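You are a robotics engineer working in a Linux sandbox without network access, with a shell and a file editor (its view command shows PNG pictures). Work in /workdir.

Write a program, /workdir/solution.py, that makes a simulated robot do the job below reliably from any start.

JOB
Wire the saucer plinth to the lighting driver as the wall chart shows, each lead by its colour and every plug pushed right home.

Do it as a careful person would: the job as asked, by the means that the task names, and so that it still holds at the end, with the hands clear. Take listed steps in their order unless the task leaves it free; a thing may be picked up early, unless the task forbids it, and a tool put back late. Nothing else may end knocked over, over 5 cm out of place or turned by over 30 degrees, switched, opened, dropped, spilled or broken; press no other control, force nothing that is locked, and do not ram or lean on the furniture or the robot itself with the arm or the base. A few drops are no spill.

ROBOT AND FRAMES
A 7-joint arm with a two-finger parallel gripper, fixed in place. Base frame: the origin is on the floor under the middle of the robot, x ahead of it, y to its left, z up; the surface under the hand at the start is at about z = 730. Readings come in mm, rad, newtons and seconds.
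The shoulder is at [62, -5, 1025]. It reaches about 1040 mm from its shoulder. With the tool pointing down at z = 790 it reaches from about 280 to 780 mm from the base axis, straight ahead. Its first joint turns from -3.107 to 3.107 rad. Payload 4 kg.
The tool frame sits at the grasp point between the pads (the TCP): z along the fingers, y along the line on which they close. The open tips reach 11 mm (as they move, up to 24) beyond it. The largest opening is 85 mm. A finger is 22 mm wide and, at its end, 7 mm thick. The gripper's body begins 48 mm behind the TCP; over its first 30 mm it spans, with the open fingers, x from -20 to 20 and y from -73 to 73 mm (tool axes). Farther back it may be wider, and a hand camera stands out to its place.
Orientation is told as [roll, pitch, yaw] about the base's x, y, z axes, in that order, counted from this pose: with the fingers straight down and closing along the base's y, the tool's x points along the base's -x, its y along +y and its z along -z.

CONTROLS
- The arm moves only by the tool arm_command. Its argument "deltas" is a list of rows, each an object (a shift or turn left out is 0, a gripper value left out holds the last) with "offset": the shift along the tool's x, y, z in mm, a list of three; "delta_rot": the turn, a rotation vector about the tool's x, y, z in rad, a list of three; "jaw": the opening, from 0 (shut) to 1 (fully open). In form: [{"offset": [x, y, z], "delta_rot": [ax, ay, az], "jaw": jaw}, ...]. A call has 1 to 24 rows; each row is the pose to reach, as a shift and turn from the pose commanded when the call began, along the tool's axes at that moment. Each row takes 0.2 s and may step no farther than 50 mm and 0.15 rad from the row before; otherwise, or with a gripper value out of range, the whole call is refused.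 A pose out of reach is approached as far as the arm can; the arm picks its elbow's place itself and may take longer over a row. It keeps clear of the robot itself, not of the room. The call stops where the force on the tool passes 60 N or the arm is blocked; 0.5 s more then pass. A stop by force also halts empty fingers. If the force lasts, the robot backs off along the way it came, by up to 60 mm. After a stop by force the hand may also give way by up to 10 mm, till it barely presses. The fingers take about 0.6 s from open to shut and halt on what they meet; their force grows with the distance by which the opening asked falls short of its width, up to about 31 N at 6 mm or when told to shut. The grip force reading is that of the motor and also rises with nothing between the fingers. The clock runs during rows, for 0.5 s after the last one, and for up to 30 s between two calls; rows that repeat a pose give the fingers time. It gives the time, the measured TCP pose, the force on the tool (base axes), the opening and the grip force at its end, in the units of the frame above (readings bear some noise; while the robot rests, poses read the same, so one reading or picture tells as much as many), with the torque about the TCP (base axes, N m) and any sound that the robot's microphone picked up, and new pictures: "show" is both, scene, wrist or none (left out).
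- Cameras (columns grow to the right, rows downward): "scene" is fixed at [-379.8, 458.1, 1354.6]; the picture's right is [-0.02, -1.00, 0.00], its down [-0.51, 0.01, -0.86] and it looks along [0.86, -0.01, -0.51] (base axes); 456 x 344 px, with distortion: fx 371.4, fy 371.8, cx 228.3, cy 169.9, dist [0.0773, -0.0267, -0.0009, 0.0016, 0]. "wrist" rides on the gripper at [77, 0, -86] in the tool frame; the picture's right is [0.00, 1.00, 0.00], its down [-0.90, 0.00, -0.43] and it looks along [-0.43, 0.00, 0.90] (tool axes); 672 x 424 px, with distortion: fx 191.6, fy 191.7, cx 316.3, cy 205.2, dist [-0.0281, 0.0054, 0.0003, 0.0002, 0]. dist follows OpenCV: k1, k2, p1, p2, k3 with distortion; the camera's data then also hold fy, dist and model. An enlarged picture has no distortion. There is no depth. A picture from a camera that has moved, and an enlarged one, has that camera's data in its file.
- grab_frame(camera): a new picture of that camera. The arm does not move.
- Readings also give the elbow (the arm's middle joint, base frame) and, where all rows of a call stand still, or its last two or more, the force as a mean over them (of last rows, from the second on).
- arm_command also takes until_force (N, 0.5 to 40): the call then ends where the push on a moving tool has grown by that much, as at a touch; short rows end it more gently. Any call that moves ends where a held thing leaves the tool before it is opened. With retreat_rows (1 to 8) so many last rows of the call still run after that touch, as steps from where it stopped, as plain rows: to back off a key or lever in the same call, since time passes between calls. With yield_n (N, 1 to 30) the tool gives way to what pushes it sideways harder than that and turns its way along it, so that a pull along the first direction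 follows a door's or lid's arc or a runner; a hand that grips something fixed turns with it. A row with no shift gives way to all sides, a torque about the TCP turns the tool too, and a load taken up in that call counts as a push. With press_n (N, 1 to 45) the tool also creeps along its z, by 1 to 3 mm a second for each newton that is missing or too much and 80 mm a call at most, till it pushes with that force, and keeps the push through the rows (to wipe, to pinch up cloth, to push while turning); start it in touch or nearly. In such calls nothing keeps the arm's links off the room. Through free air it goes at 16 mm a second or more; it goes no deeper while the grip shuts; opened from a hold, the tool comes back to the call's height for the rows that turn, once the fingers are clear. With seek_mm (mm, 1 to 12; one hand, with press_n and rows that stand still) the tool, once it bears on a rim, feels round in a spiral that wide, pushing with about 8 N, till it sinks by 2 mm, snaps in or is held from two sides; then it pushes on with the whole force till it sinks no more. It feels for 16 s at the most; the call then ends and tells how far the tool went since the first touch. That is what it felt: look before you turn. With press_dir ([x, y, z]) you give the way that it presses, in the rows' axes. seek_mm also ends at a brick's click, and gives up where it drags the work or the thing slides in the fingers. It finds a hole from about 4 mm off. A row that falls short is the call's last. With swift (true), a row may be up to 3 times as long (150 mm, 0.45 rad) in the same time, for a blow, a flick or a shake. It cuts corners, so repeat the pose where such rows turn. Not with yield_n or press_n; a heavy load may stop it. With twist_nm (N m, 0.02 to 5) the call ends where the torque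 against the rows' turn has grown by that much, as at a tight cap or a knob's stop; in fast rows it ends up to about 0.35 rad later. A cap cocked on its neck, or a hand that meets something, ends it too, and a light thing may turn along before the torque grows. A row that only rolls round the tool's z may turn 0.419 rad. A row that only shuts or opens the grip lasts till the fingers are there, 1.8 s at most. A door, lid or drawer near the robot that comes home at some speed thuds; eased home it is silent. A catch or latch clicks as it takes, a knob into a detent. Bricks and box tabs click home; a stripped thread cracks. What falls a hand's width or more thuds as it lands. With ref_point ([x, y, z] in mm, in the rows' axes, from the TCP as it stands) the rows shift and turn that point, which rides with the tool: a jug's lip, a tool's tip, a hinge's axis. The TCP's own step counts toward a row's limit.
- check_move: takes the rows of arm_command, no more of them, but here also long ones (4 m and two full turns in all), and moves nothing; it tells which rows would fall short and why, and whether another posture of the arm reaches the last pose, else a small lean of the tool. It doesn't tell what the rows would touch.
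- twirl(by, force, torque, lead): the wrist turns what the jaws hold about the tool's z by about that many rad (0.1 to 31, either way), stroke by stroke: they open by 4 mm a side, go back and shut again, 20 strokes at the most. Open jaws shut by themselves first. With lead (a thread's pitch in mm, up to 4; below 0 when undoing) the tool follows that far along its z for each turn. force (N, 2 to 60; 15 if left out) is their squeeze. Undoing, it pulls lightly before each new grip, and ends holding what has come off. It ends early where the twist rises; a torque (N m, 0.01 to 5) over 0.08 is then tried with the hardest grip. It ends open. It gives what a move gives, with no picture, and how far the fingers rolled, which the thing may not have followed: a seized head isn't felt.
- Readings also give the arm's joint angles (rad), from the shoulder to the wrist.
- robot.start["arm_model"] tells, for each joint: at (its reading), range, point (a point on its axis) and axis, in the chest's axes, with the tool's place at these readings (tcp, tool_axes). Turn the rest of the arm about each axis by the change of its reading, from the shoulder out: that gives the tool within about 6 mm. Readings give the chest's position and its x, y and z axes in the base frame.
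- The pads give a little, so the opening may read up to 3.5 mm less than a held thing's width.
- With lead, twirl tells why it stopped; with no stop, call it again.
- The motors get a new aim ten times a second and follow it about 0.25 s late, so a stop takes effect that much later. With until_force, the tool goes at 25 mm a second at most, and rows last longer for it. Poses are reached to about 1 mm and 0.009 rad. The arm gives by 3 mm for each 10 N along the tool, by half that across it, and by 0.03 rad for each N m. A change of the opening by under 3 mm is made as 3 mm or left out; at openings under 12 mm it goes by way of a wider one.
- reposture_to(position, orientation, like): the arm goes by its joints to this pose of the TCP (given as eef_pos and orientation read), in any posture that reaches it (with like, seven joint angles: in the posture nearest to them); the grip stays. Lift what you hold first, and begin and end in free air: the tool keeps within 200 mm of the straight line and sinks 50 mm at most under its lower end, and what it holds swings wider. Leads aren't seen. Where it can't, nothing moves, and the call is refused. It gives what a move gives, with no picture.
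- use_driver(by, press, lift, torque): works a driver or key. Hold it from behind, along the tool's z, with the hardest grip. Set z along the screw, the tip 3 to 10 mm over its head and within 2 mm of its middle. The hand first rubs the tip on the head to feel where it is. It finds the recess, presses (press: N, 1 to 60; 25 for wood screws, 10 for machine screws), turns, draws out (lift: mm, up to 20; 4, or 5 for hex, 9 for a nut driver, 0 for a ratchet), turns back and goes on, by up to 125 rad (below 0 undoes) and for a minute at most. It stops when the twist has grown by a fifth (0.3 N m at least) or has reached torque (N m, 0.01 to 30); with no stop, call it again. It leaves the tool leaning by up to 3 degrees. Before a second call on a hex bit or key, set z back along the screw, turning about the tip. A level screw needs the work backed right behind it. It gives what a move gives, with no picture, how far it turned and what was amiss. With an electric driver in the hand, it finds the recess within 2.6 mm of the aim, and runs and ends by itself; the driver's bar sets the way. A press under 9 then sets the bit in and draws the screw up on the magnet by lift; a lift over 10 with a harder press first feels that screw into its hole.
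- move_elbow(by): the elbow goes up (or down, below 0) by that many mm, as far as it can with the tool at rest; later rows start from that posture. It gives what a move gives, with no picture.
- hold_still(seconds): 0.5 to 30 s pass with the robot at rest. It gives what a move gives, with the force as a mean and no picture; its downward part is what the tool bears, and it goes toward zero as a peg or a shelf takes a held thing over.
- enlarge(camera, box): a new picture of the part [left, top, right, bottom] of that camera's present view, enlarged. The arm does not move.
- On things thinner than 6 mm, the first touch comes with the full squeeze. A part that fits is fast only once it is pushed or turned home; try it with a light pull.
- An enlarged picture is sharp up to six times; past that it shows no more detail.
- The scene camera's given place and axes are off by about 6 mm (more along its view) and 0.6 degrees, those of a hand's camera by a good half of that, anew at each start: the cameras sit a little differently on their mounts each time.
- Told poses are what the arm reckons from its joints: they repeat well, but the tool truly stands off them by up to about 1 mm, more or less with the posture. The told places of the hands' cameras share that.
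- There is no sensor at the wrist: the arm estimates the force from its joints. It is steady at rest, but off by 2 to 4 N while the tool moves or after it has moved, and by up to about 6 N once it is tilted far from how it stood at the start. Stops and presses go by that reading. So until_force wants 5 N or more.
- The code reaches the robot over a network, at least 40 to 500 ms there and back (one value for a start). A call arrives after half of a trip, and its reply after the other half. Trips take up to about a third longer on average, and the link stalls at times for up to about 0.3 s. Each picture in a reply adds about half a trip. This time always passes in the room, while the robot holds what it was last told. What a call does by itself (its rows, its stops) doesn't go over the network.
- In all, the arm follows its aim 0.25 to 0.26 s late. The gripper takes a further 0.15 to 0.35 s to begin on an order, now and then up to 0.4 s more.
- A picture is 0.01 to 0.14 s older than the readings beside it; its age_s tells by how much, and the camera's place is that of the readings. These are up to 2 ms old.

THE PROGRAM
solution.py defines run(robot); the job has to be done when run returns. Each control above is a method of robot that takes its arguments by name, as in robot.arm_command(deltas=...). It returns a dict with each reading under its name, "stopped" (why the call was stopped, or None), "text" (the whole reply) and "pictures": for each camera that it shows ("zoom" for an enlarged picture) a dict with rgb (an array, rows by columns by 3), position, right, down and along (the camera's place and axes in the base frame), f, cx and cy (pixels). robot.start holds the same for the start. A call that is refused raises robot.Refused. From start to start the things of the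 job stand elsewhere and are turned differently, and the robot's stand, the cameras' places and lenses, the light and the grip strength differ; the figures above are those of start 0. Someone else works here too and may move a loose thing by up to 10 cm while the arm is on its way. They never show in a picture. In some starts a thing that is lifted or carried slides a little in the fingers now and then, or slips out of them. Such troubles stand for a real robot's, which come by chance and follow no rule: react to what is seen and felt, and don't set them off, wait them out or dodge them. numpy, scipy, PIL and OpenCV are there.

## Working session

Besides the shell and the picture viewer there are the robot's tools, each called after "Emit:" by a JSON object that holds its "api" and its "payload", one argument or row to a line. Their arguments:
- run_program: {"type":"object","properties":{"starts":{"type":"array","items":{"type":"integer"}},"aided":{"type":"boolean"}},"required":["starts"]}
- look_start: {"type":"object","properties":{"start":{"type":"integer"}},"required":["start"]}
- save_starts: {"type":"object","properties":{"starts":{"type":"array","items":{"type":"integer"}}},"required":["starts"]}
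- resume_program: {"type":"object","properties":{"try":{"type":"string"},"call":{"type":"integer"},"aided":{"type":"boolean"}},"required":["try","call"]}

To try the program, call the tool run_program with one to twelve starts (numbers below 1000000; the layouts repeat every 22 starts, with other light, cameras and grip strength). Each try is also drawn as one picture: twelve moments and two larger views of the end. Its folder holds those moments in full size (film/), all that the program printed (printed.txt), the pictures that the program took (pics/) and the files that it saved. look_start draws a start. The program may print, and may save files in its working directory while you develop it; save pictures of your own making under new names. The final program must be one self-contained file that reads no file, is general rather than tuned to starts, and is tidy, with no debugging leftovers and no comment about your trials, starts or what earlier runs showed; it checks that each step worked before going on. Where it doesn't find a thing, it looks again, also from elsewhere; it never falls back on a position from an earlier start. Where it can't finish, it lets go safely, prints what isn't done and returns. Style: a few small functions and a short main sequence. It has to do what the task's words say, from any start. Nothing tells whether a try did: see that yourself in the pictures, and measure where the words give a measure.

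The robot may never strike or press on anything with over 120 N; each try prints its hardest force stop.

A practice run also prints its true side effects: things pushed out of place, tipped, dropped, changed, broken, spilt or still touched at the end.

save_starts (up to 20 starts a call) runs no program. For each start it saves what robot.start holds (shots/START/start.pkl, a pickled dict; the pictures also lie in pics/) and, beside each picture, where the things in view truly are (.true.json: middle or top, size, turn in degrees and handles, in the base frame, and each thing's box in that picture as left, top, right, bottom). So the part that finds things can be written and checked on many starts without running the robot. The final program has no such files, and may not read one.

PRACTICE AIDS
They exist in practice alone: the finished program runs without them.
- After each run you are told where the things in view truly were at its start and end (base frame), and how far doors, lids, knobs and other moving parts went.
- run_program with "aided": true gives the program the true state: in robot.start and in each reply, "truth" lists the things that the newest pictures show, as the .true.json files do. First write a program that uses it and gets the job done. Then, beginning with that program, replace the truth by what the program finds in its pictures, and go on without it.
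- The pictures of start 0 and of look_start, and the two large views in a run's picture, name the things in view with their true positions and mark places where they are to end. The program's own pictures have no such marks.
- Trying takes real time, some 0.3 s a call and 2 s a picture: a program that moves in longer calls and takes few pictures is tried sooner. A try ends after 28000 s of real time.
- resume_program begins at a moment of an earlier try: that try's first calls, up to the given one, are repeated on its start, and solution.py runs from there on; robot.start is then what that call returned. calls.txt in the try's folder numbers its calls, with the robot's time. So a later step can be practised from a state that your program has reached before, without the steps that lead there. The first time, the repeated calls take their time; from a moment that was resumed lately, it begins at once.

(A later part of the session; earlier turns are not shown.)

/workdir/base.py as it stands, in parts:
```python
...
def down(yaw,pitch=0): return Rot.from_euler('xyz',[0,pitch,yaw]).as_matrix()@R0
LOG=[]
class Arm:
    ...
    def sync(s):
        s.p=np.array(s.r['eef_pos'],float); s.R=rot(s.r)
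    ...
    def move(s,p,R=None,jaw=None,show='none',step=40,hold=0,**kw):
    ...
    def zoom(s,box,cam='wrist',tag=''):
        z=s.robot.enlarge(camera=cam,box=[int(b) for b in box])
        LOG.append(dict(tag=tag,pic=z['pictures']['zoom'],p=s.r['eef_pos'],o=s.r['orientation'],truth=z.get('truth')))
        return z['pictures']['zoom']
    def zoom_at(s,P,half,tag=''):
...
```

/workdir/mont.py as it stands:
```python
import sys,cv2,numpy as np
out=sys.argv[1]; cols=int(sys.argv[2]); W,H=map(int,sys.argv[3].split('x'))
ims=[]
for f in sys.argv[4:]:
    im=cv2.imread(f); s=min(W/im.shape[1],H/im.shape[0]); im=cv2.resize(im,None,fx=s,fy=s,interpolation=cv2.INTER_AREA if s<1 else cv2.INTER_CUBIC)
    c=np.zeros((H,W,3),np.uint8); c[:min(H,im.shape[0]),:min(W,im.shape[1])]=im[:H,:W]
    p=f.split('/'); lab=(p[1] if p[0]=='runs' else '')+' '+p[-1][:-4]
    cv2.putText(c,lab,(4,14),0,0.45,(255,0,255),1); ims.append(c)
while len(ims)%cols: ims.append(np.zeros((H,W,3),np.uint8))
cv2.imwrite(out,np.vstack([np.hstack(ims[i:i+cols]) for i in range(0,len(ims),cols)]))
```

```bash
cd /workdir && cat base.py > solution.py; cat >> solution.py <<'EOF'
S=np.array([[316.6,694.68,760.6],[343.34,668.07,760.75],[370.15,641.22,760.92],[396.84,614.4,761.16],[423.39,587.56,761.37],[497.43,513.9,760.17],[524.12,486.99,760.38],[550.89,460.08,760.68],[577.54,433.25,760.95],[604.25,406.54,761.08]])
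def hd(y): return np.array([np.cos(y),np.sin(y),0])
Z=np.array([0,0,1.])
def run(robot):
    a=Arm(robot)
    yaw=np.radians(45); T=np.radians(12)
    P=[340,340,1000]
    a.move(P,down(0))
    a.r=robot.reposture_to(position=P,orientation=[0,0,yaw],like=[0.8,0.4,-0.6,1.5,-2.6,-1.3,0]); a.sync()
    for tilt,jaw in ((0,13),(T,13),(T,26)):
        a.move([330,500,780],down(yaw,-tilt),jaw=jaw/85,hold=3)
        a.move([330,500,740],until_force=6,step=3); a.sync()
        a.move([330,500,780])
    y=np.radians(56); R=down(y,-T)
    c=np.array([289,590,736.5])
    g=c-3*hd(y)-17*R[:,2]
    a.move(g+Z*40,R,jaw=30/85,show='both')
    a.zoom_at(c,56,'above')
    a.move(g+Z*5,show='both',step=20)
    a.move(g+Z*2,step=20,until_force=6)
    a.zoom_at(c,56,'around')
    a.move(a.p,jaw=0,hold=4,show='both')
    a.zoom_at(c,56,'held')
    off=R.T@(c-a.p)
    a.move(a.p+Z*30,step=15)
    a.zoom_at(a.p+a.R@off,56,'lifted')
    R=down(yaw,-T); n=hd(yaw)
    a.move(S[0]-n*(23+10)-R@off,R,step=20,show='both')
    a.zoom_at(a.p+a.R@off,56,'before')
    a.move(S[0]-n*(23+2)-R@off,R,step=4,hold=2)
    a.zoom_at(a.p+a.R@off,56,'before2')
    pickle.dump(LOG,open('log.pkl','wb'))
EOF
```

```text
(no output)
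```

Emit:
{"api": "run_program", "payload": {
  "starts": [0],
  "aided": true
}}

```text
start 0: the program ran to its end; ended at 43 s after 24 calls; force stops 0; side effects: lt red a is still touched; picture: runs/005_start0/film.png
truly, at the start (base frame, mm): green lead middle [138.0, 534.0, 733.0]; green plug middle [209.0, 637.0, 736.0], turned -44.0 degrees; green plug middle [237.0, 609.0, 736.0], turned -44.0 degrees; red lead middle [236.0, 477.0, 733.0]; red plug middle [289.0, 590.0, 736.0], turned -34.0 degrees; red plug middle [322.0, 567.0, 736.0], turned -34.0 degrees; white lead middle [381.0, 394.0, 734.0]; white plug middle [414.0, 513.0, 736.0], turned -23.0 degrees; white plug middle [450.0, 497.0, 736.0], turned -23.0 degrees; blue lead middle [259.0, 342.0, 732.0]; blue plug middle [343.0, 433.0, 736.0], turned -52.0 degrees; blue plug middle [368.0, 401.0, 736.0], turned -52.0 degrees; yellow lead middle [474.0, 291.0, 732.0]; yellow plug middle [555.0, 385.0, 736.0], turned -50.0 degrees; yellow plug middle [581.0, 354.0, 736.0], turned -50.0 degrees; spacer middle [580.0, 141.0, 743.0], turned -45.0 degrees
truly, at the end (base frame, mm): green lead middle [137.0, 535.0, 733.0]; green plug middle [209.0, 637.0, 736.0], turned -44.0 degrees; green plug middle [237.0, 609.0, 736.0], turned -44.0 degrees; red lead middle [217.0, 551.0, 739.0]; red plug middle [298.0, 676.0, 760.0], turned -45.0 degrees; red plug middle [322.0, 567.0, 736.0], turned -34.0 degrees; white lead middle [381.0, 394.0, 734.0]; white plug middle [414.0, 513.0, 736.0], turned -23.0 degrees; white plug middle [450.0, 497.0, 736.0], turned -23.0 degrees; blue lead middle [259.0, 342.0, 732.0]; blue plug middle [343.0, 433.0, 736.0], turned -52.0 degrees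; blue plug middle [368.0, 401.0, 736.0], turned -52.0 degrees; yellow lead middle [474.0, 291.0, 732.0]; yellow plug middle [555.0, 385.0, 736.0], turned -50.0 degrees; yellow plug middle [581.0, 354.0, 736.0], turned -50.0 degrees; crew cabin middle [83.0, 752.0, 775.0], turned -45.0 degrees
.784] F [1.6, 0.4, 0.4] T [-0.09, 0.31, -0.05] w 25.7 0.1 q [0.806, 0.871, -0.515, 1.614, -2.349, -0.67, -0.953] el [286.0, 226.0, 1297.9] None {'mean force': [1.59, 0.23, 0.4]}
move [330. 500. 740.] 30.3 [330.7, 500.3, 755.6] [-0.002, -0.213, 0.787] F [3.0, 0.1, 0.8] T [-0.01, 0.58, 0.07] w 25.7 0.1 q [0.824, 0.909, -0.482, 1.625, -2.313, -0.616, -0.988] el [288.9, 238.2, 1285.9] stopped in row 11: the force on the tool changed by as much as was asked; the commanded pose now lies on the row's line, as far along as the tool got {'stopped in row 11': "the force on the tool changed by as much as was asked; the commanded pose now lies on the row's line, as far along as the tool got"}
move [330. 500. 780.] 31.3 [330.6, 499.5, 780.5] [-0.004, -0.215, 0.785] F [1.4, 2.6, -0.4] T [-0.33, 0.21, -0.08] w 25.7 0.1 q [0.803, 0.869, -0.518, 1.621, -2.34, -0.665, -0.96] el [286.1, 224.9, 1299.0] None {}
move [285.35 584.58 793.13] 32.6 [285.0, 584.2, 792.7] [-0.002, -0.209, 0.978] F [1.9, 1.2, -0.9] T [-0.09, 0.31, -0.07] w 29.6 0.0 q [0.911, 0.969, -0.614, 1.377, -2.356, -0.831, -0.791] el [276.1, 269.1, 1266.1] None {}
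move [285.35 584.58 758.13] 34.1 [286.2, 584.1, 757.9] [0.0, -0.213, 0.976] F [0.5, 0.7, -0.8] T [-0.01, 0.13, -0.11] w 29.6 0.2 q [0.923, 1.018, -0.579, 1.396, -2.316, -0.761, -0.829] el [280.0, 280.0, 1249.0] None {}
move [285.35 584.58 755.13] 35.1 [286.1, 584.1, 755.3] [0.0, -0.213, 0.976] F [0.8, 1.1, 0.5] T [-0.07, 0.13, -0.13] w 29.6 0.5 q [0.925, 1.021, -0.578, 1.396, -2.313, -0.756, -0.833] el [280.0, 281.0, 1247.9] None {}
move [285.35 584.58 755.13] 37.6 [285.8, 584.5, 756.2] [0.0, -0.215, 0.976] F [1.3, 1.3, 2.4] T [-0.18, 0.24, -0.11] w 12.9 30.7 q [0.927, 1.019, -0.578, 1.396, -2.313, -0.757, -0.833] el [279.1, 281.1, 1248.0] None {'mean force': [1.24, 1.1, 1.41]}
move [285.35 584.58 785.13] 39.1 [285.3, 584.3, 785.7] [0.0, -0.213, 0.976] F [1.3, 0.7, -0.9] T [-0.02, 0.19, -0.1] w 12.9 30.9 q [0.911, 0.979, -0.611, 1.386, -2.34, -0.813, -0.805] el [278.0, 269.9, 1263.0] None {}
move [288.64 666.72 779.23] 41.2 [288.6, 666.9, 778.8] [0.004, -0.21, 0.785] F [2.4, 0.5, 0.2] T [-0.04, 0.33, 0.06] w 12.9 30.9 q [1.063, 1.143, -0.579, 0.974, -2.396, -1.019, -0.871] el [251.1, 330.1, 1203.0] None {}
move [294.3  672.38 779.23] 43.1 [294.5, 671.6, 779.4] [0.005, -0.211, 0.785] F [1.6, 1.0, 0.5] T [-0.16, 0.19, 0.05] w 12.9 31.1 q [1.063, 1.157, -0.583, 0.937, -2.398, -1.035, -0.85] el [251.9, 332.0, 1197.0] None {'mean force': [1.69, 1.09, 0.6]}
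```

```bash
cd /workdir && head -11 runs/005_start0/printed.txt | cut -c1-170; P=runs/005_start0/pics; python3 mont.py my/m.png 3 560x354 $P/*_zoom.png $(ls $P/*_wrist.png | tail -2) $(ls $P/*_scene.png | tail -1)
```

```text
move [ 340.  340. 1000.] 2.2 [341.0, 339.8, 1000.1] [0.002, -0.002, 0.0] F [0.2, 1.3, -0.5] T [-0.16, 0.1, 0.02] w 85.0 0.1 q [0.623, 0.38, -0.361, 1.564, 0.141, 1.22, 2.
move [330. 500. 780.] 16.6 [329.9, 500.6, 779.5] [-0.002, -0.003, 0.785] F [3.6, 1.8, -0.8] T [-0.23, 0.51, 0.11] w 12.9 0.0 q [0.761, 0.988, -0.618, 1.363, -2.52, -0.984
move [330. 500. 740.] 19.5 [329.4, 500.0, 754.5] [-0.002, -0.002, 0.785] F [2.0, 0.7, -0.5] T [-0.19, 0.34, 0.03] w 12.9 0.1 q [0.768, 1.025, -0.602, 1.374, -2.498, -0.93
move [330. 500. 780.] 20.5 [330.8, 501.1, 780.6] [0.0, -0.003, 0.785] F [0.5, 0.9, -1.0] T [-0.2, 0.17, 0.04] w 12.9 0.0 q [0.757, 0.988, -0.623, 1.36, -2.515, -0.988, -0
move [330. 500. 780.] 22.2 [330.8, 500.9, 780.0] [0.002, -0.206, 0.784] F [1.1, 2.2, -0.8] T [-0.28, 0.23, 0.01] w 12.9 0.1 q [0.801, 0.874, -0.518, 1.607, -2.361, -0.674
move [330. 500. 740.] 25.0 [329.6, 500.2, 756.1] [0.002, -0.204, 0.783] F [2.3, 1.5, 0.5] T [-0.2, 0.39, -0.06] w 12.9 0.1 q [0.82, 0.909, -0.487, 1.62, -2.328, -0.625, -
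move [330. 500. 780.] 25.9 [330.8, 500.4, 780.5] [0.002, -0.206, 0.784] F [1.6, 0.3, -0.5] T [-0.02, 0.32, -0.09] w 12.9 0.1 q [0.798, 0.873, -0.524, 1.609, -2.358, -0.67
move [330. 500. 780.] 27.3 [331.2, 500.2, 780.3] [-0.003, -0.211, 0.784] F [1.6, 0.4, 0.4] T [-0.09, 0.31, -0.05] w 25.7 0.1 q [0.806, 0.871, -0.515, 1.614, -2.349, -0.67
move [330. 500. 740.] 30.3 [330.7, 500.3, 755.6] [-0.002, -0.213, 0.787] F [3.0, 0.1, 0.8] T [-0.01, 0.58, 0.07] w 25.7 0.1 q [0.824, 0.909, -0.482, 1.625, -2.313, -0.616
move [330. 500. 780.] 31.3 [330.6, 499.5, 780.5] [-0.004, -0.215, 0.785] F [1.4, 2.6, -0.4] T [-0.33, 0.21, -0.08] w 25.7 0.1 q [0.803, 0.869, -0.518, 1.621, -2.34, -0.66
move [285.35 584.58 793.13] 32.6 [285.0, 584.2, 792.7] [-0.002, -0.209, 0.978] F [1.9, 1.2, -0.9] T [-0.09, 0.31, -0.07] w 29.6 0.0 q [0.911, 0.969, -0.614, 1.377, -2.356
```

View /workdir/my/m.png

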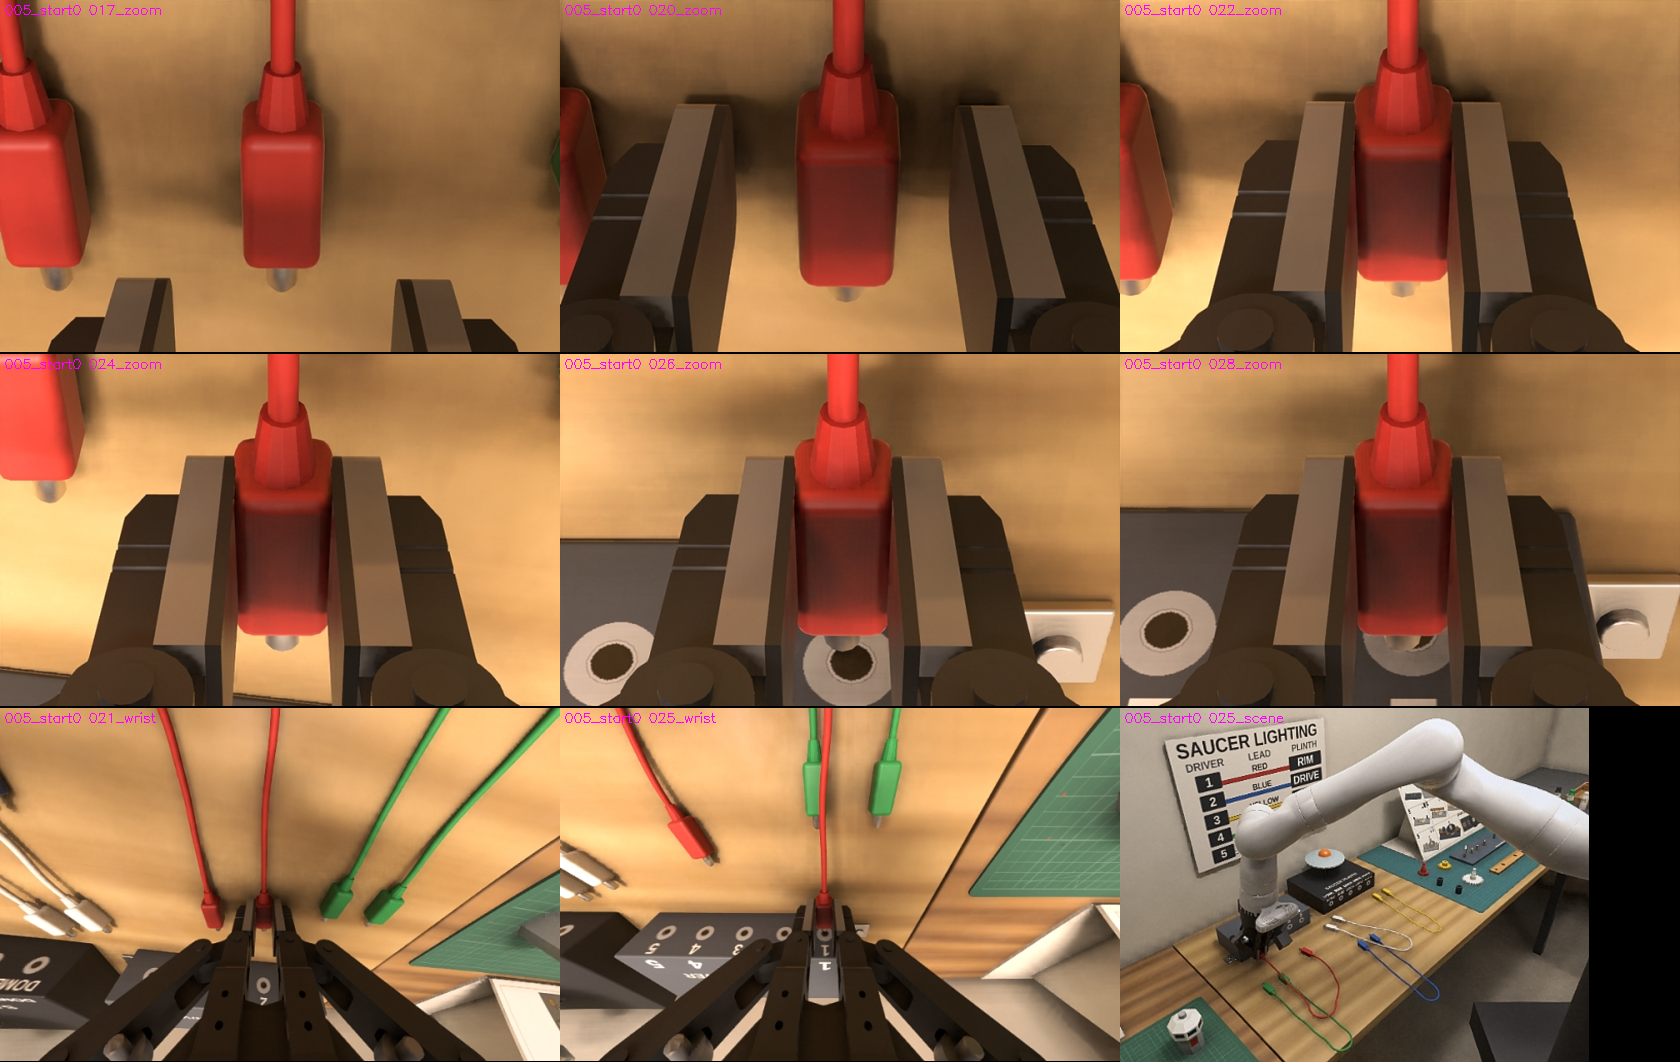

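```bash
cd /workdir && tail -4 runs/005_start0/calls.txt; cat base.py > solution.py; cat >> solution.py <<'EOF'
S=np.array([[316.6,694.68,760.6],[343.34,668.07,760.75],[370.15,641.22,760.92],[396.84,614.4,761.16],[423.39,587.56,761.37],[497.43,513.9,760.17],[524.12,486.99,760.38],[550.89,460.08,760.68],[577.54,433.25,760.95],[604.25,406.54,761.08]])
def hd(y): return np.array([np.cos(y),np.sin(y),0])
Z=np.array([0,0,1.])
def run(robot):
    a=Arm(robot)
    yaw=np.radians(45); T=np.radians(12)
    a.p=np.array([294.3,672.38,779.23]); a.R=down(yaw,-T); n=hd(yaw); t=hd(yaw+np.pi/2)
    p0=a.p.copy()
    for k in range(1,11):
        r=a.move(p0+n*2*k,hold=2)
        print('   depth',(np.array(r['eef_pos'])-p0)@n,'side',(np.array(r['eef_pos'])-p0)@t,'F',np.array(r['force'])@n, np.array(r['force'])@t)
        if k%2==0: a.zoom([260,190,372,260])
        if abs(np.array(r['force'])@n)>35: break
    print(r['text'])
    a.move(a.p,jaw=22/85,hold=3,show='both')
    a.zoom([260,190,372,260])
    a.move(a.p+Z*40,show='both')
    a.zoom_at(S[0]-n*12,56)
EOF
```

```text
21 41.2 s arm_command
22 41.5 s enlarge
23 43.1 s arm_command
24 43.2 s enlarge
```

Emit:
{"api": "resume_program", "payload": {
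  "try": "runs/005_start0",
  "call": 23,
  "aided": true
}}

```text
start 0: the program crashed; ended at 61 s after 18 calls; force stops 0; side effects: none; picture: runs/006_start0/film.png
truly, at the start (base frame, mm): green lead middle [138.0, 534.0, 733.0]; green plug middle [209.0, 637.0, 736.0], turned -44.0 degrees; green plug middle [237.0, 609.0, 736.0], turned -44.0 degrees; red lead middle [236.0, 477.0, 733.0]; red plug middle [289.0, 590.0, 736.0], turned -34.0 degrees; red plug middle [322.0, 567.0, 736.0], turned -34.0 degrees; white lead middle [381.0, 394.0, 734.0]; white plug middle [414.0, 513.0, 736.0], turned -23.0 degrees; white plug middle [450.0, 497.0, 736.0], turned -23.0 degrees; blue lead middle [259.0, 342.0, 732.0]; blue plug middle [343.0, 433.0, 736.0], turned -52.0 degrees; blue plug middle [368.0, 401.0, 736.0], turned -52.0 degrees; yellow lead middle [474.0, 291.0, 732.0]; yellow plug middle [555.0, 385.0, 736.0], turned -50.0 degrees; yellow plug middle [581.0, 354.0, 736.0], turned -50.0 degrees; spacer middle [580.0, 141.0, 743.0], turned -45.0 degrees
truly, at the end (base frame, mm): green lead middle [137.0, 535.0, 733.0]; green plug middle [209.0, 637.0, 736.0], turned -44.0 degrees; green plug middle [237.0, 609.0, 736.0], turned -44.0 degrees; red lead middle [219.0, 560.0, 739.0]; red plug middle [305.0, 686.0, 757.0], turned -45.0 degrees; red plug middle [322.0, 567.0, 736.0], turned -34.0 degrees; white lead middle [381.0, 394.0, 734.0]; white plug middle [414.0, 513.0, 736.0], turned -23.0 degrees; white plug middle [450.0, 497.0, 736.0], turned -23.0 degrees; blue lead middle [259.0, 342.0, 732.0]; blue plug middle [343.0, 433.0, 736.0], turned -52.0 degrees; blue plug middle [368.0, 401.0, 736.0], turned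 -52.0 degrees; yellow lead middle [474.0, 291.0, 732.0]; yellow plug middle [555.0, 385.0, 736.0], turned -50.0 degrees; yellow plug middle [581.0, 354.0, 736.0], turned -50.0 degrees; crew cabin middle [83.0, 752.0, 775.0], turned -45.0 degrees
305.61 683.69 779.23] 54.0 [300.5, 680.0, 776.6] [0.002, -0.196, 0.789] F [-5.7, -7.5, -1.5] T [-0.33, 0.25, -0.02] w 12.9 31.0 q [1.072, 1.197, -0.593, 0.845, -2.41, -1.089, -0.801] el [251.9, 340.0, 1182.0] None {'mean force': [-5.63, -7.64, -1.35]}
   depth 9.772215715998081 side 1.0040916292849098 F -9.333809511662427 -1.272792206135786
move [307.03 685.11 779.23] 55.6 [301.6, 681.2, 776.5] [0.002, -0.196, 0.789] F [-5.5, -8.1, -1.2] T [-0.2, 0.32, -0.04] w 12.9 30.9 q [1.073, 1.201, -0.595, 0.834, -2.41, -1.093, -0.796] el [251.9, 340.0, 1180.2] None {'mean force': [-5.35, -8.09, -1.02], 'heard': 'snap'}
   depth 11.398561312727189 side 1.0748023074035804 F -9.616652224137045 -1.8384776310850244
move [308.44 686.52 779.23] 56.8 [301.8, 681.5, 776.5] [0.002, -0.192, 0.787] F [-7.2, -11.1, 0.0] T [-0.25, 0.35, -0.12] w 12.9 30.0 q [1.075, 1.204, -0.595, 0.826, -2.412, -1.1, -0.794] el [252.0, 341.0, 1179.0] None {'mean force': [-7.24, -11.01, -0.13]}
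   depth 11.752114703320423 side 1.1455129855222113 F -12.940054095713819 -2.757716446627536
time_s: 56.8
eef_pos: [301.8, 681.5, 776.5]
orientation: [0.002, -0.192, 0.787]
force: [-7.2, -11.1, 0.0]
mean force: [-7.24, -11.01, -0.13]
ft_torque: [-0.25, 0.35, -0.12]
gripper_width: 12.9
grasp_force: 30.0
joint angles: [1.075, 1.204, -0.595, 0.826, -2.412, -1.1, -0.794]
elbow: [252.0, 341.0, 1179.0]
joints allow a turn about the tool's z of: [2.443, -4.014]
chest position: [-0.3, -0.4, 1024.7]
chest axes: [[1.0, 0.0, 0.0002], [0.0, 1.0, 0.0003], [-0.0002, -0.0003, 1.0]]
move [308.44 686.52 779.23] 59.4 [301.7, 681.5, 776.6] [0.002, -0.192, 0.785] F [1.1, 0.4, -0.6] T [-0.06, 0.16, -0.02] w 21.8 0.0 q [1.073, 1.203, -0.595, 0.827, -2.41, -1.1, -0.798] el [252.0, 341.0, 1179.0] None {'mean force': [1.14, 0.3, -0.6]}
move [308.44 686.52 819.23] 60.7 [308.1, 686.6, 819.1] [0.004, -0.201, 0.785] F [0.3, 1.3, -1.6] T [-0.12, 0.04, -0.15] w 21.8 0.0 q [1.075, 1.168, -0.618, 0.763, -2.423, -1.183, -0.757] el [249.0, 335.9, 1193.0] None {}
Traceback (most recent call last):
  File "solution.py", line 58, in run
    a.zoom_at(S[0]-n*12,56)
    ~~~~~~~~~^^^^^^^^^^^^^^
  File "solution.py", line 34, in zoom_at
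    c=s.robot.start['pictures']['wrist']
      ~~~~~~~~~~~~~~~~~~~~~~~~~^^^^^^^^^
KeyError: 'wrist'
```

```bash
cd /workdir && head -16 runs/006_start0/printed.txt | cut -c1-330 | sed 's/q \[.*el \[[^]]*\]//'; P=runs/006_start0/pics; python3 mont.py my/m.png 3 560x354 $P/*_zoom.png $(ls $P/*_wrist.png | tail -2) $(ls $P/*_scene.png | tail -1)
```

```text
move [295.71 673.79 779.23] 44.3 [295.8, 673.2, 779.6] [0.005, -0.211, 0.785] F [1.3, 1.7, -0.2] T [-0.21, 0.15, -0.01] w 12.9 31.2  None {'mean force': [1.24, 1.74, -0.09]}
   depth 1.6404877323528257 side -0.4808326112068168 F 2.1213203435596424 0.2828427124746191
move [297.13 675.21 779.23] 45.6 [295.9, 674.2, 778.9] [0.005, -0.209, 0.787] F [-0.3, -0.3, 0.2] T [-0.21, 0.21, -0.02] w 12.9 31.2  None {'mean force': [-0.39, -0.44, 0.25]}
   depth 2.418305191658004 side 0.15556349186110013 F -0.4242640687119285 -3.6558458691587386e-17
move [298.54 676.62 779.23] 47.2 [296.4, 675.0, 777.6] [0.005, -0.204, 0.787] F [-0.7, -1.0, -1.3] T [-0.25, 0.4, 0.04] w 12.9 31.0  None {'mean force': [-0.83, -1.21, -1.26]}
   depth 3.337544007200483 side 0.3676955262170323 F -1.2020815280171306 -0.2121320343559644
move [299.96 678.04 779.23] 48.5 [297.4, 676.7, 776.5] [0.005, -0.202, 0.789] F [-1.8, -1.7, -2.7] T [-0.18, 0.3, 0.06] w 12.9 30.6  None {'mean force': [-1.69, -1.55, -3.03]}
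   depth 5.246732316404194 side 0.8626702730476479 F -2.4748737341529163 0.07071067811865463
move [301.37 679.45 779.23] 50.0 [298.1, 677.3, 776.8] [0.004, -0.199, 0.789] F [-2.3, -3.6, -1.7] T [-0.29, 0.38, 0.03] w 12.9 31.0  None {'mean force': [-2.51, -3.66, -1.65]}
   depth 6.165971131946673 side 0.7919595949288964 F -4.17193000900063 -0.9192388155425123
move [302.79 680.87 779.23] 51.3 [298.4, 677.6, 776.9] [0.004, -0.197, 0.789] F [-3.8, -5.1, -1.0] T [-0.25, 0.37, 0.04] w 12.9 30.9  None {'mean force': [-3.75, -5.06, -1.16]}
   depth 6.590235200658618 side 0.7919595949289772 F -6.293250352560272 -0.9192388155425122
move [304.2  682.28 779.23] 52.8 [299.3, 678.6, 776.5] [0.002, -0.196, 0.789] F [-5.3, -8.2, -0.7] T [-0.25, 0.24, -0.02] w 12.9 30.4  None {'mean force': [-5.3, -8.21, -0.67]}
   depth 7.933738084913082 side 0.8626702730476079 F -9.54594154601839 -2.050609665440988
move [305.61 683.69 779.23] 54.0 [300.5, 680.0, 776.6] [0.002, -0.196, 0.789] F [-5.7, -7.5, -1.5] T [-0.33, 0.25, -0.02] w 12.9 31.0  None {'mean force': [-5.63, -7.64, -1.35]}
   depth 9.772215715998081 side 1.0040916292849098 F -9.333809511662427 -1.272792206135786
```

View /workdir/my/m.png

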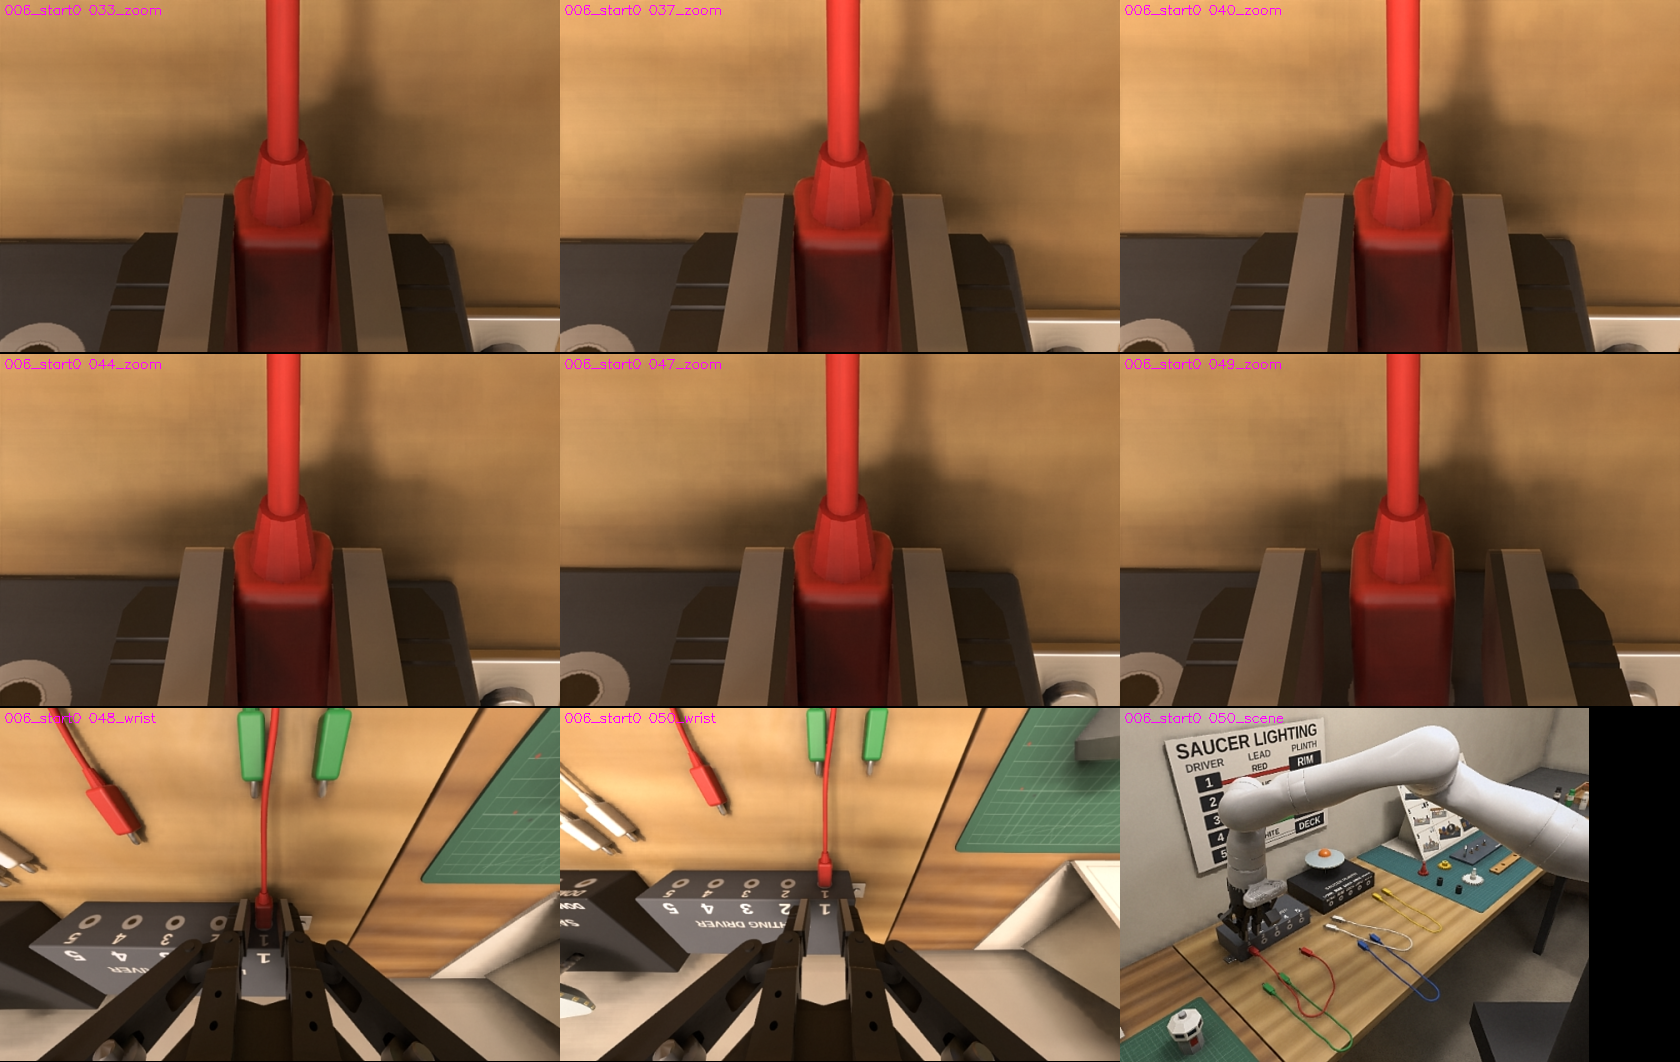

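```bash
cd /workdir; ls runs/005_start0/pics | head -20; cat > t2.py <<'EOF'
import pickle,numpy as np,cv2,glob
from scipy.spatial.transform import Rotation as Rot
np.set_printoptions(precision=2,suppress=True,linewidth=200)
def project(pic,P):
    q=(np.asarray(P,float)-pic['position'])@np.array([pic['right'],pic['down'],pic['along']]).T
    z=np.maximum(q[...,2],1); x,y=q[...,0]/z,q[...,1]/z
    k1,k2,p1,p2,_=pic.get('dist',np.zeros(5))
    r2=np.minimum(x*x+y*y,6); g=1+k1*r2+k2*r2*r2
    x,y=x*g+2*p1*x*y+p2*(r2+2*x*x),y*g+p1*(r2+2*y*y)+2*p2*x*y
    return np.stack([pic['cx']+pic['f']*x,pic['cy']+pic.get('fy',pic['f'])*y],-1)
def sample(pic,P):
    uv=project(pic,P).astype(np.float32)
    return cv2.remap(pic['rgb'],uv[...,0],uv[...,1],cv2.INTER_LINEAR).astype(np.float32)
def disc(r0,r1):
    y,x=np.mgrid[-r1:r1+1,-r1:r1+1]; d=np.hypot(x,y); k=((d>=r0)&(d<=r1)).astype(np.float32); return k/k.sum()
ims=[]
for s in sorted(int(f.split('/')[1]) for f in glob.glob('shots/*/start.pkl')):
    d=pickle.load(open(f'shots/{s}/start.pkl','rb')); pic=d['pictures']['scene']
    g=np.mgrid[-200:1000:3,-900:900:3].transpose(1,2,0); P=np.dstack([g,np.full(g.shape[:2],850)])
    im=sample(pic,P); r,gg,b=im.transpose(2,0,1)+1
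    orange=((b<0.5*r)&(gg<0.75*r)&(gg>0.3*r)&(r>110)).astype(np.float32)
    pale=((im.min(2)>0.8*im.max(2))&(gg>110)).astype(np.float32)
    sc=cv2.filter2D(orange,-1,disc(0,6))*cv2.filter2D(pale,-1,disc(10,16))
    i=np.unravel_index(sc.argmax(),sc.shape); best=sc[i]
    sc[max(0,i[0]-20):i[0]+20,max(0,i[1]-20):i[1]+20]=0
    print(s,P[i],round(float(best),2),round(float(sc.max()),2),np.degrees(np.arctan2(P[i][1],P[i][0])).round())
    ims.append(np.pad(im,((40,40),(40,40),(0,0)))[i[0]:i[0]+80,i[1]:i[1]+80,::-1])
while len(ims)%10: ims.append(ims[0]*0)
cv2.imwrite('my/m.png',cv2.resize(np.vstack([np.hstack(ims[i:i+10]) for i in range(0,len(ims),10)]),None,fx=1.5,fy=1.5))
EOF
python3 t2.py
```

```text
000_scene.json
000_scene.png
000_wrist.json
000_wrist.png
016_scene.json
016_scene.png
016_wrist.json
016_wrist.png
017_zoom.json
017_zoom.png
018_scene.json
018_scene.png
018_wrist.json
018_wrist.png
020_zoom.json
020_zoom.png
021_scene.json
021_scene.png
021_wrist.json
021_wrist.png
0 [637 531 850] 0.86 0.13 40.0
1 [496 540 850] 0.95 0.35 47.0
2 [679 -12 850] 0.93 0.32 -1.0
3 [505 498 850] 0.89 0.31 45.0
4 [553 462 850] 0.94 0.13 40.0
5 [436 576 850] 0.78 0.14 53.0
6 [460 543 850] 0.87 0.11 50.0
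7 [664  78 850] 0.93 0.28 7.0
8 [547 543 850] 0.93 0.15 45.0
9 [589 495 850] 0.89 0.23 40.0
10 [550 534 850] 0.92 0.27 44.0
11 [547 507 850] 0.96 0.13 43.0
12 [511 504 850] 0.93 0.18 45.0
13 [682 144 850] 0.9 0.24 12.0
14 [670 -45 850] 0.87 0.01 -4.0
15 [526 573 850] 0.91 0.28 47.0
16 [508 510 850] 0.96 0.35 45.0
17 [499 540 850] 0.9 0.27 47.0
18 [550 543 850] 0.94 0.38 45.0
19 [688 -36 850] 0.92 0.34 -3.0
20 [490 528 850] 0.94 0.23 47.0
21 [502 540 850] 0.94 0.45 47.0
22 [622 543 850] 0.78 0.22 41.0
23 [475 543 850] 0.8 0.33 49.0
24 [652 -18 850] 0.91 0.27 -2.0
25 [505 486 850] 0.89 0.5 44.0
44 [610 540 850] 0.88 0.55 42.0
45 [508 540 850] 0.83 0.09 47.0[ WARN:0@1.996] global loadsave.cpp:1063 imwrite_ Unsupported depth image for selected encoder is fallbacked to CV_8U.
```

View /workdir/my/m.png

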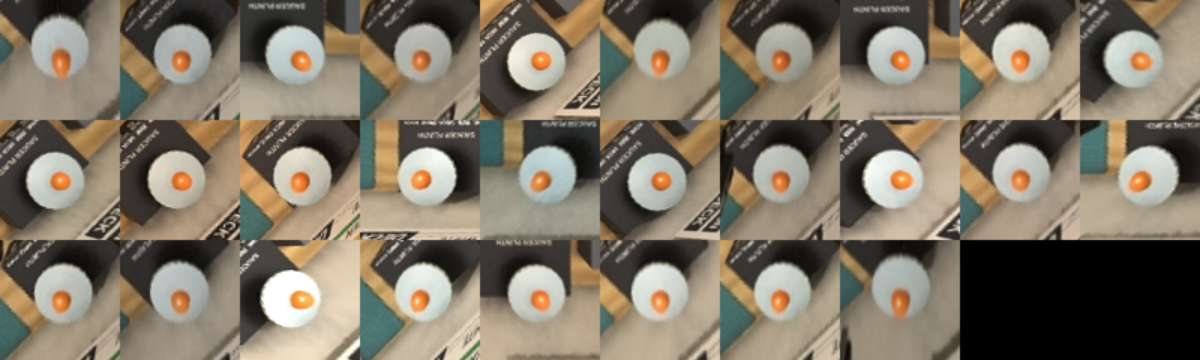

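```bash
cd /workdir && df -h . | tail -1 && mkdir -p parts && cat > parts/core.py <<'EOF'
"""Wires the saucer plinth to the lighting driver, lead by lead, as the wall chart shows."""
from collections import namedtuple
from itertools import combinations

import cv2
import numpy as np
from scipy.optimize import least_squares
from scipy.spatial.transform import Rotation

BENCH = 730.0                    # height of the bench top (all lengths in mm)
SOCKET_Z, PITCH = BENCH + 27, 38.0
SAUCER_Z, SAUCER_BACK = BENCH + 120, 107.0
LEAN = np.radians(12)            # the fingers lean forward by this much, for reach
UP = np.array([0.0, 0.0, 1.0])
TOOL_DOWN = np.diag([-1.0, 1.0, -1.0])

Spot = namedtuple("Spot", "at heading")    # a place, and the way a plug points there


class Stuck(Exception):
    """The job cannot go on."""


# ---------------------------------------------------------------- geometry

def ahead(heading):
    return np.array([np.cos(heading), np.sin(heading), 0.0])


def left(heading):
    return ahead(heading + np.pi / 2)


def wrap(angle):
    return (angle + np.pi) % (2 * np.pi) - np.pi


def level(point, z):
    return np.array([point[0], point[1], z])


def facing(heading, lean=LEAN):
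    """Tool axes with the fingers down, leaning forward, and the camera behind them."""
    return Rotation.from_euler("xyz", [0, -lean, heading]).as_matrix() @ TOOL_DOWN


def grid(origin, first, second, extent, step):
    """Points of a plane: rows run along `first`, columns along `second`."""
    a = np.arange(extent[0], extent[1] + step / 2, step)
    b = np.arange(extent[2], extent[3] + step / 2, step)
    return origin + a[:, None, None] * first + b[None, :, None] * second


def disc(inner, outer):
    y, x = np.mgrid[-outer:outer + 1, -outer:outer + 1]
    mask = (np.hypot(x, y) >= inner) & (np.hypot(x, y) <= outer)
    return (mask / mask.sum()).astype(np.float32)


class View:
    """A picture and its camera; `mount` corrects the camera's told place and axes."""

    def __init__(self, picture, mount=np.zeros(6)):
        self.picture, self.rgb = picture, picture.get("rgb")
        told = np.array([picture["right"], picture["down"], picture["along"]]).T
        self.eye = picture["position"] + told @ mount[:3]
        self.axes = told @ Rotation.from_rotvec(mount[3:]).as_matrix()
        self.centre = np.array([picture["cx"], picture["cy"]])

    def pixel(self, points):
        q = (points - self.eye) @ self.axes
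        xy = q[..., :2] / np.maximum(q[..., 2:], 1)
        k1, k2 = self.picture.get("dist", (0, 0))[:2]
        r2 = np.minimum((xy ** 2).sum(-1, keepdims=True), 5)
        return self.centre + self.picture["f"] * xy * (1 + k1 * r2 + k2 * r2 ** 2)

    def colours(self, points):
        uv = self.pixel(points).astype(np.float32)
        return cv2.remap(self.rgb, uv[..., 0], uv[..., 1], cv2.INTER_LINEAR).astype(np.float32)

    def slide(self, points, z):
        """Moves points along their lines of sight to the height z."""
        ray = points - self.eye
        return self.eye + ray * (z - self.eye[2]) / ray[..., 2:]


# ---------------------------------------------------------------- the arm

class Hand:
    """Moves the tool to poses in the base frame and takes pictures with its camera."""

    def __init__(self, robot):
        self.robot, self.mount = robot, np.zeros(6)
        self.note(robot.start)
        self.aim, self.aim_axes = self.at, self.axes
        self.lens = robot.start["pictures"]["wrist"]
        camera = View(self.lens)
        self.eye = self.axes.T @ (camera.eye - self.at)
        self.eye_axes = self.axes.T @ camera.axes

    def note(self, reply):
        self.reply, self.at = reply, np.array(reply["eef_pos"], float)
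        self.axes = Rotation.from_euler("xyz", reply["orientation"]).as_matrix() @ TOOL_DOWN

    def move(self, to=None, axes=None, gap=None, step=35, rest=0, **options):
        """Goes in a straight line; tells whether it got there without a stop."""
        to = self.aim if to is None else to
        axes = self.aim_axes if axes is None else axes
        shift = self.aim_axes.T @ (to - self.aim)
        turn = Rotation.from_matrix(self.aim_axes.T @ axes).as_rotvec()
        count = int(np.clip(max(np.linalg.norm(shift) / step, np.linalg.norm(turn) / 0.135) + 1, 1, 24 - rest))
        parts = [k / count for k in range(1, count + 1)] + [1.0] * rest
        jaw = {} if gap is None else {"jaw": gap / 85}
        rows = [dict(offset=list(shift * k), delta_rot=list(turn * k), **jaw) for k in parts]
        self.note(self.robot.arm_command(deltas=rows, **options))
        if "out of reach" in self.reply["text"]:
            self.aim, self.aim_axes = self.at, self.axes
            return False
        if self.reply["stopped"]:
            line = to - self.aim
            done = (self.at - self.aim) @ line / max(line @ line, 1e-6)
            self.aim = self.aim + done * line
            self.aim_axes = self.aim_axes @ Rotation.from_rotvec(turn * np.clip(done, 0, 1)).as_matrix()
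            return False
        self.aim, self.aim_axes = to, axes
        return True

    def look(self, points):
        """An enlarged picture of the hand camera that takes in these points."""
        axes = self.axes @ self.eye_axes
        plain = dict(self.lens, position=self.at + self.axes @ self.eye, right=axes[:, 0], down=axes[:, 1], along=axes[:, 2])
        size = np.array(self.lens["rgb"].shape[1::-1])
        uv = np.clip(View(plain, self.mount).pixel(np.reshape(points, (-1, 3))), 0, size)
        span = size * np.clip((np.ptp(uv, axis=0) / size).max(), 1 / 6, 0.8)
        corner = np.clip((uv.min(0) + uv.max(0) - span) / 2, 0, size - span)
        box = [int(v) for v in np.r_[corner, corner + span]]
        return View(self.robot.enlarge(camera="wrist", box=box)["pictures"]["zoom"], self.mount)

    def flip_wrist(self, heading):
        """Takes the posture in which the last joint has room to turn either way."""
        place = level(430 * ahead(heading), BENCH + 310)
        self.move(place, gap=85)
        for side in (-1, 1):
            like = [-heading, 0.4, 0.6 * side, 1.5, 2.6 * side, -1.3, 0]
            like[0] = heading
            try:
                self.note(self.robot.reposture_to(position=list(place), orientation=[0, 0, heading], like=like))
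            except self.robot.Refused:
                continue
            self.aim, self.aim_axes = place, facing(heading, 0)
            if abs(self.reply["joint angles"][6]) < 1.5:
                return
        raise Stuck("the wrist cannot take its working posture")


# ---------------------------------------------------------------- the sockets

def find_saucer(view):
    """The place of an orange dome amid a pale disc, or None."""
    points = grid(UP * SAUCER_Z, ahead(0), left(0), (-300, 1000, -1000, 1000), 3)
    rgb = view.colours(points)
    r, g, b = cv2.split(rgb)
    orange = (b < 0.5 * r) & (g < 0.75 * r) & (g > 0.3 * r) & (r > 90)
    pale = (rgb.min(2) > 0.75 * rgb.max(2)) & (g > 90)
    score = cv2.filter2D(np.float32(orange), -1, disc(0, 6)) * cv2.filter2D(np.float32(pale), -1, disc(10, 16))
    return points.reshape(-1, 3)[score.argmax()] if score.max() > 0.6 else None


def find_rings(view, near):
    """Points on the lines of sight to the socket rings on an upright face about `near`."""
    points = grid(near.at, UP, left(near.heading), (-70, 70, -170, 170), 0.5)
    grey = cv2.GaussianBlur(view.colours(points).mean(2), (0, 0), 1)
    ring = cv2.GaussianBlur(np.pad(disc(7, 15), 5), (0, 0), 1.2)
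    score = np.pad(cv2.matchTemplate(grey, ring * 1e4, cv2.TM_CCOEFF_NORMED), 20)
    rings = []
    for i, j in np.argwhere((score > 0.6) & (score == cv2.dilate(score, np.ones((21, 21))))):
        weight = np.maximum(score[i - 2:i + 3, j - 2:j + 3] - 0.85 * score[i, j], 0)
        rings.append(np.tensordot(weight, points[i - 2:i + 3, j - 2:j + 3]) / weight.sum())
    return view.slide(np.reshape(rings, (-1, 3)), SOCKET_Z)


def sockets_of(box):
    return box.at + np.outer(np.arange(2, -3, -1) * PITCH, left(box.heading))


def find_box(view, near):
    """The middle of a row of five rings, or None."""
    rings = find_rings(view, near)
    for a, b in combinations(rings, 2):
        across = (a - b) * np.sign((a - b) @ left(near.heading))
        box = Spot((a + b) / 2, np.arctan2(-across[0], across[1]))
        misses = np.linalg.norm(sockets_of(box)[:, None] - rings, axis=2).min(1)
        if misses.max() < 5 and np.linalg.norm(box.at - near.at) < 110:
            return box
    return None


def view_face(hand, box, turn=0.0, lean=0.35, back=115, height=95):
    heading = box.heading + turn
    hand.move(box.at - back * ahead(heading) + height * UP, facing(heading, lean))
    return hand.look(grid(box.at, UP, left(box.heading), (-20, 20, -100, 100), 40))


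def search_box(hand, guesses, name):
    for guess in guesses:
        for back, height in ((190, 150), (150, 190)):
            box = find_box(view_face(hand, guess, 0, 0.45, back, height), guess)
            if box:
                return box
    raise Stuck(f"the {name} was not found")


def calibrate(hand, boxes):
    """Looks at both rows of sockets from several sides; fits them and the camera's mount."""
    sights = []
    for index, box in enumerate(boxes):
        for turn, lean, back, height in ((0.55, 0.35, 90, 85), (0, LEAN, 45, 95), (-0.55, 0.35, 90, 85)):
            view = view_face(hand, box, turn, lean, back, height)
            for ring in find_rings(view, box):
                misses = np.linalg.norm(sockets_of(box) - ring, axis=1)
                if misses.min() < 12:
                    sights.append((index, misses.argmin(), view.picture, view.pixel(ring)))
    if len(sights) < 16:
        raise Stuck("too few sockets were seen")

    def unpack(x):
        return x[:6], [Spot(level(v, SOCKET_Z), v[2]) for v in x[6:].reshape(-1, 3)]

    def errors(x):
        mount, fitted = unpack(x)
        rows = [sockets_of(box) for box in fitted]
        off = [(View(picture, mount).pixel(rows[i][k]) - uv) * 700 / picture["f"] for i, k, picture, uv in sights]
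        return np.r_[np.ravel(off), mount[:3] / 3, mount[3:] / 0.006]

    start = np.r_[np.zeros(6), np.ravel([[*box.at[:2], box.heading] for box in boxes])]
    fit = least_squares(errors, start, loss="soft_l1", f_scale=2, x_scale="jac")
    hand.mount, boxes = unpack(fit.x)
    print('CAL', len(sights), hand.mount[:3].round(2), np.degrees(hand.mount[3:]).round(2), 'rms', fit.fun[:-6].std().round(2), [(b.at.round(1), np.degrees(b.heading).round(1)) for b in boxes])  #DBG
    return boxes


def survey(hand):
    """Finds the plinth by its saucer and the driver beside it; returns (driver, plinth)."""
    saucer = find_saucer(View(hand.robot.start["pictures"]["scene"]))
    if saucer is None:
        raise Stuck("no saucer")
    heading = np.arctan2(saucer[1], saucer[0])
    hand.flip_wrist(heading)
    turns = [heading, heading + 0.4, heading - 0.4]
    plinth = search_box(hand, [Spot(level(saucer, SOCKET_Z) - SAUCER_BACK * ahead(h), h) for h in turns], "plinth")
    sides = [260, 340, -260, -340]
    driver = search_box(hand, [Spot(plinth.at + s * left(plinth.heading), plinth.heading) for s in sides], "driver")
    return calibrate(hand, [driver, plinth])
EOF
cat > parts/devlog.py <<'EOF'


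import pickle as _pk, os as _os
class _Spy:
    def __init__(s, robot):
        s._r = robot; s.start = robot.start; s.Refused = robot.Refused; s.log = []; s.tag = ''; s.n = 0
    def __getattr__(s, name):
        f = getattr(s._r, name)
        def call(**kw):
            r = f(**kw); s.n += 1
            for cam, p in r.get('pictures', {}).items():
                s.log.append(dict(cam=cam, n=s.n, tag=s.tag, pic={k: v for k, v in p.items() if k != 'rgb'}, truth=r.get('truth'), hand=getattr(s,'state',lambda:None)()))
            if 'eef_pos' in r and name != 'enlarge':
                extra = {k: v for k, v in r.items() if k not in ('time_s','eef_pos','orientation','force','ft_torque','gripper_width','grasp_force','joint angles','elbow','stopped','text','pictures','truth','chest position','chest axes','mean force') and not k.startswith('joints allow')}
                print('  .', s.n, r['time_s'], r['eef_pos'], r['orientation'], 'F', r['force'], 'w', r['gripper_width'], r['grasp_force'], 'q4567', r['joint angles'][3:], {k:str(v)[:70] for k,v in extra.items()} or '')
            s.last = r
            return r
        return call
_run = run
_Hand_init = Hand.__init__
def _init(self, robot):
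    _Hand_init(self, robot)
    robot.state = lambda: dict(at=self.at, axes=self.axes, mount=self.mount, boxes=[tuple(b) for b in getattr(self,'boxes',[])])
Hand.__init__ = _init
def run(robot):
    np.set_printoptions(precision=2, suppress=True, linewidth=200)
    spy = _Spy(robot)
    try:
        _run(spy)
    finally:
        _pk.dump(spy.log, open('log.pkl', 'wb'))
EOF
cat > parts/collect.py <<'EOF'


def run(robot):
    hand = Hand(robot)
    hand.boxes = driver, plinth = survey(hand)
    h = (driver.heading + plinth.heading) / 2
    mid = level((driver.at + plinth.at) / 2, BENCH)
    robot.tag = 'over'
    hand.move(mid - 140 * ahead(h) + 260 * UP, facing(h, 0))
    for a, b in ((-380, 20), (-20, 380)):
        hand.look(grid(mid, ahead(h), left(h), (-280, 0, a, b), 20))
    robot.tag = 'near'
    T = robot.grab_frame(camera='wrist')['truth']
    T = T['things'] if isinstance(T, dict) else T
    for c in ('green', 'red', 'white', 'blue', 'yellow'):
        t = [t for t in T if t['name'] == c + ' plug'][0]
        hh = np.radians(t['yaw'] + 90); p = np.array(t['centre'])
        hand.move(p + 80 * UP + 25 * ahead(hh), facing(hh), gap=30)
        hand.look(grid(p, ahead(hh), left(hh), (-50, 40, -50, 50), 10))
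    hand.move(hand.aim + 50 * UP)
EOF
cat parts/core.py parts/collect.py parts/devlog.py > solution.py
```

```text
/dev/vda        252G  1.5G   80G   2% /
```

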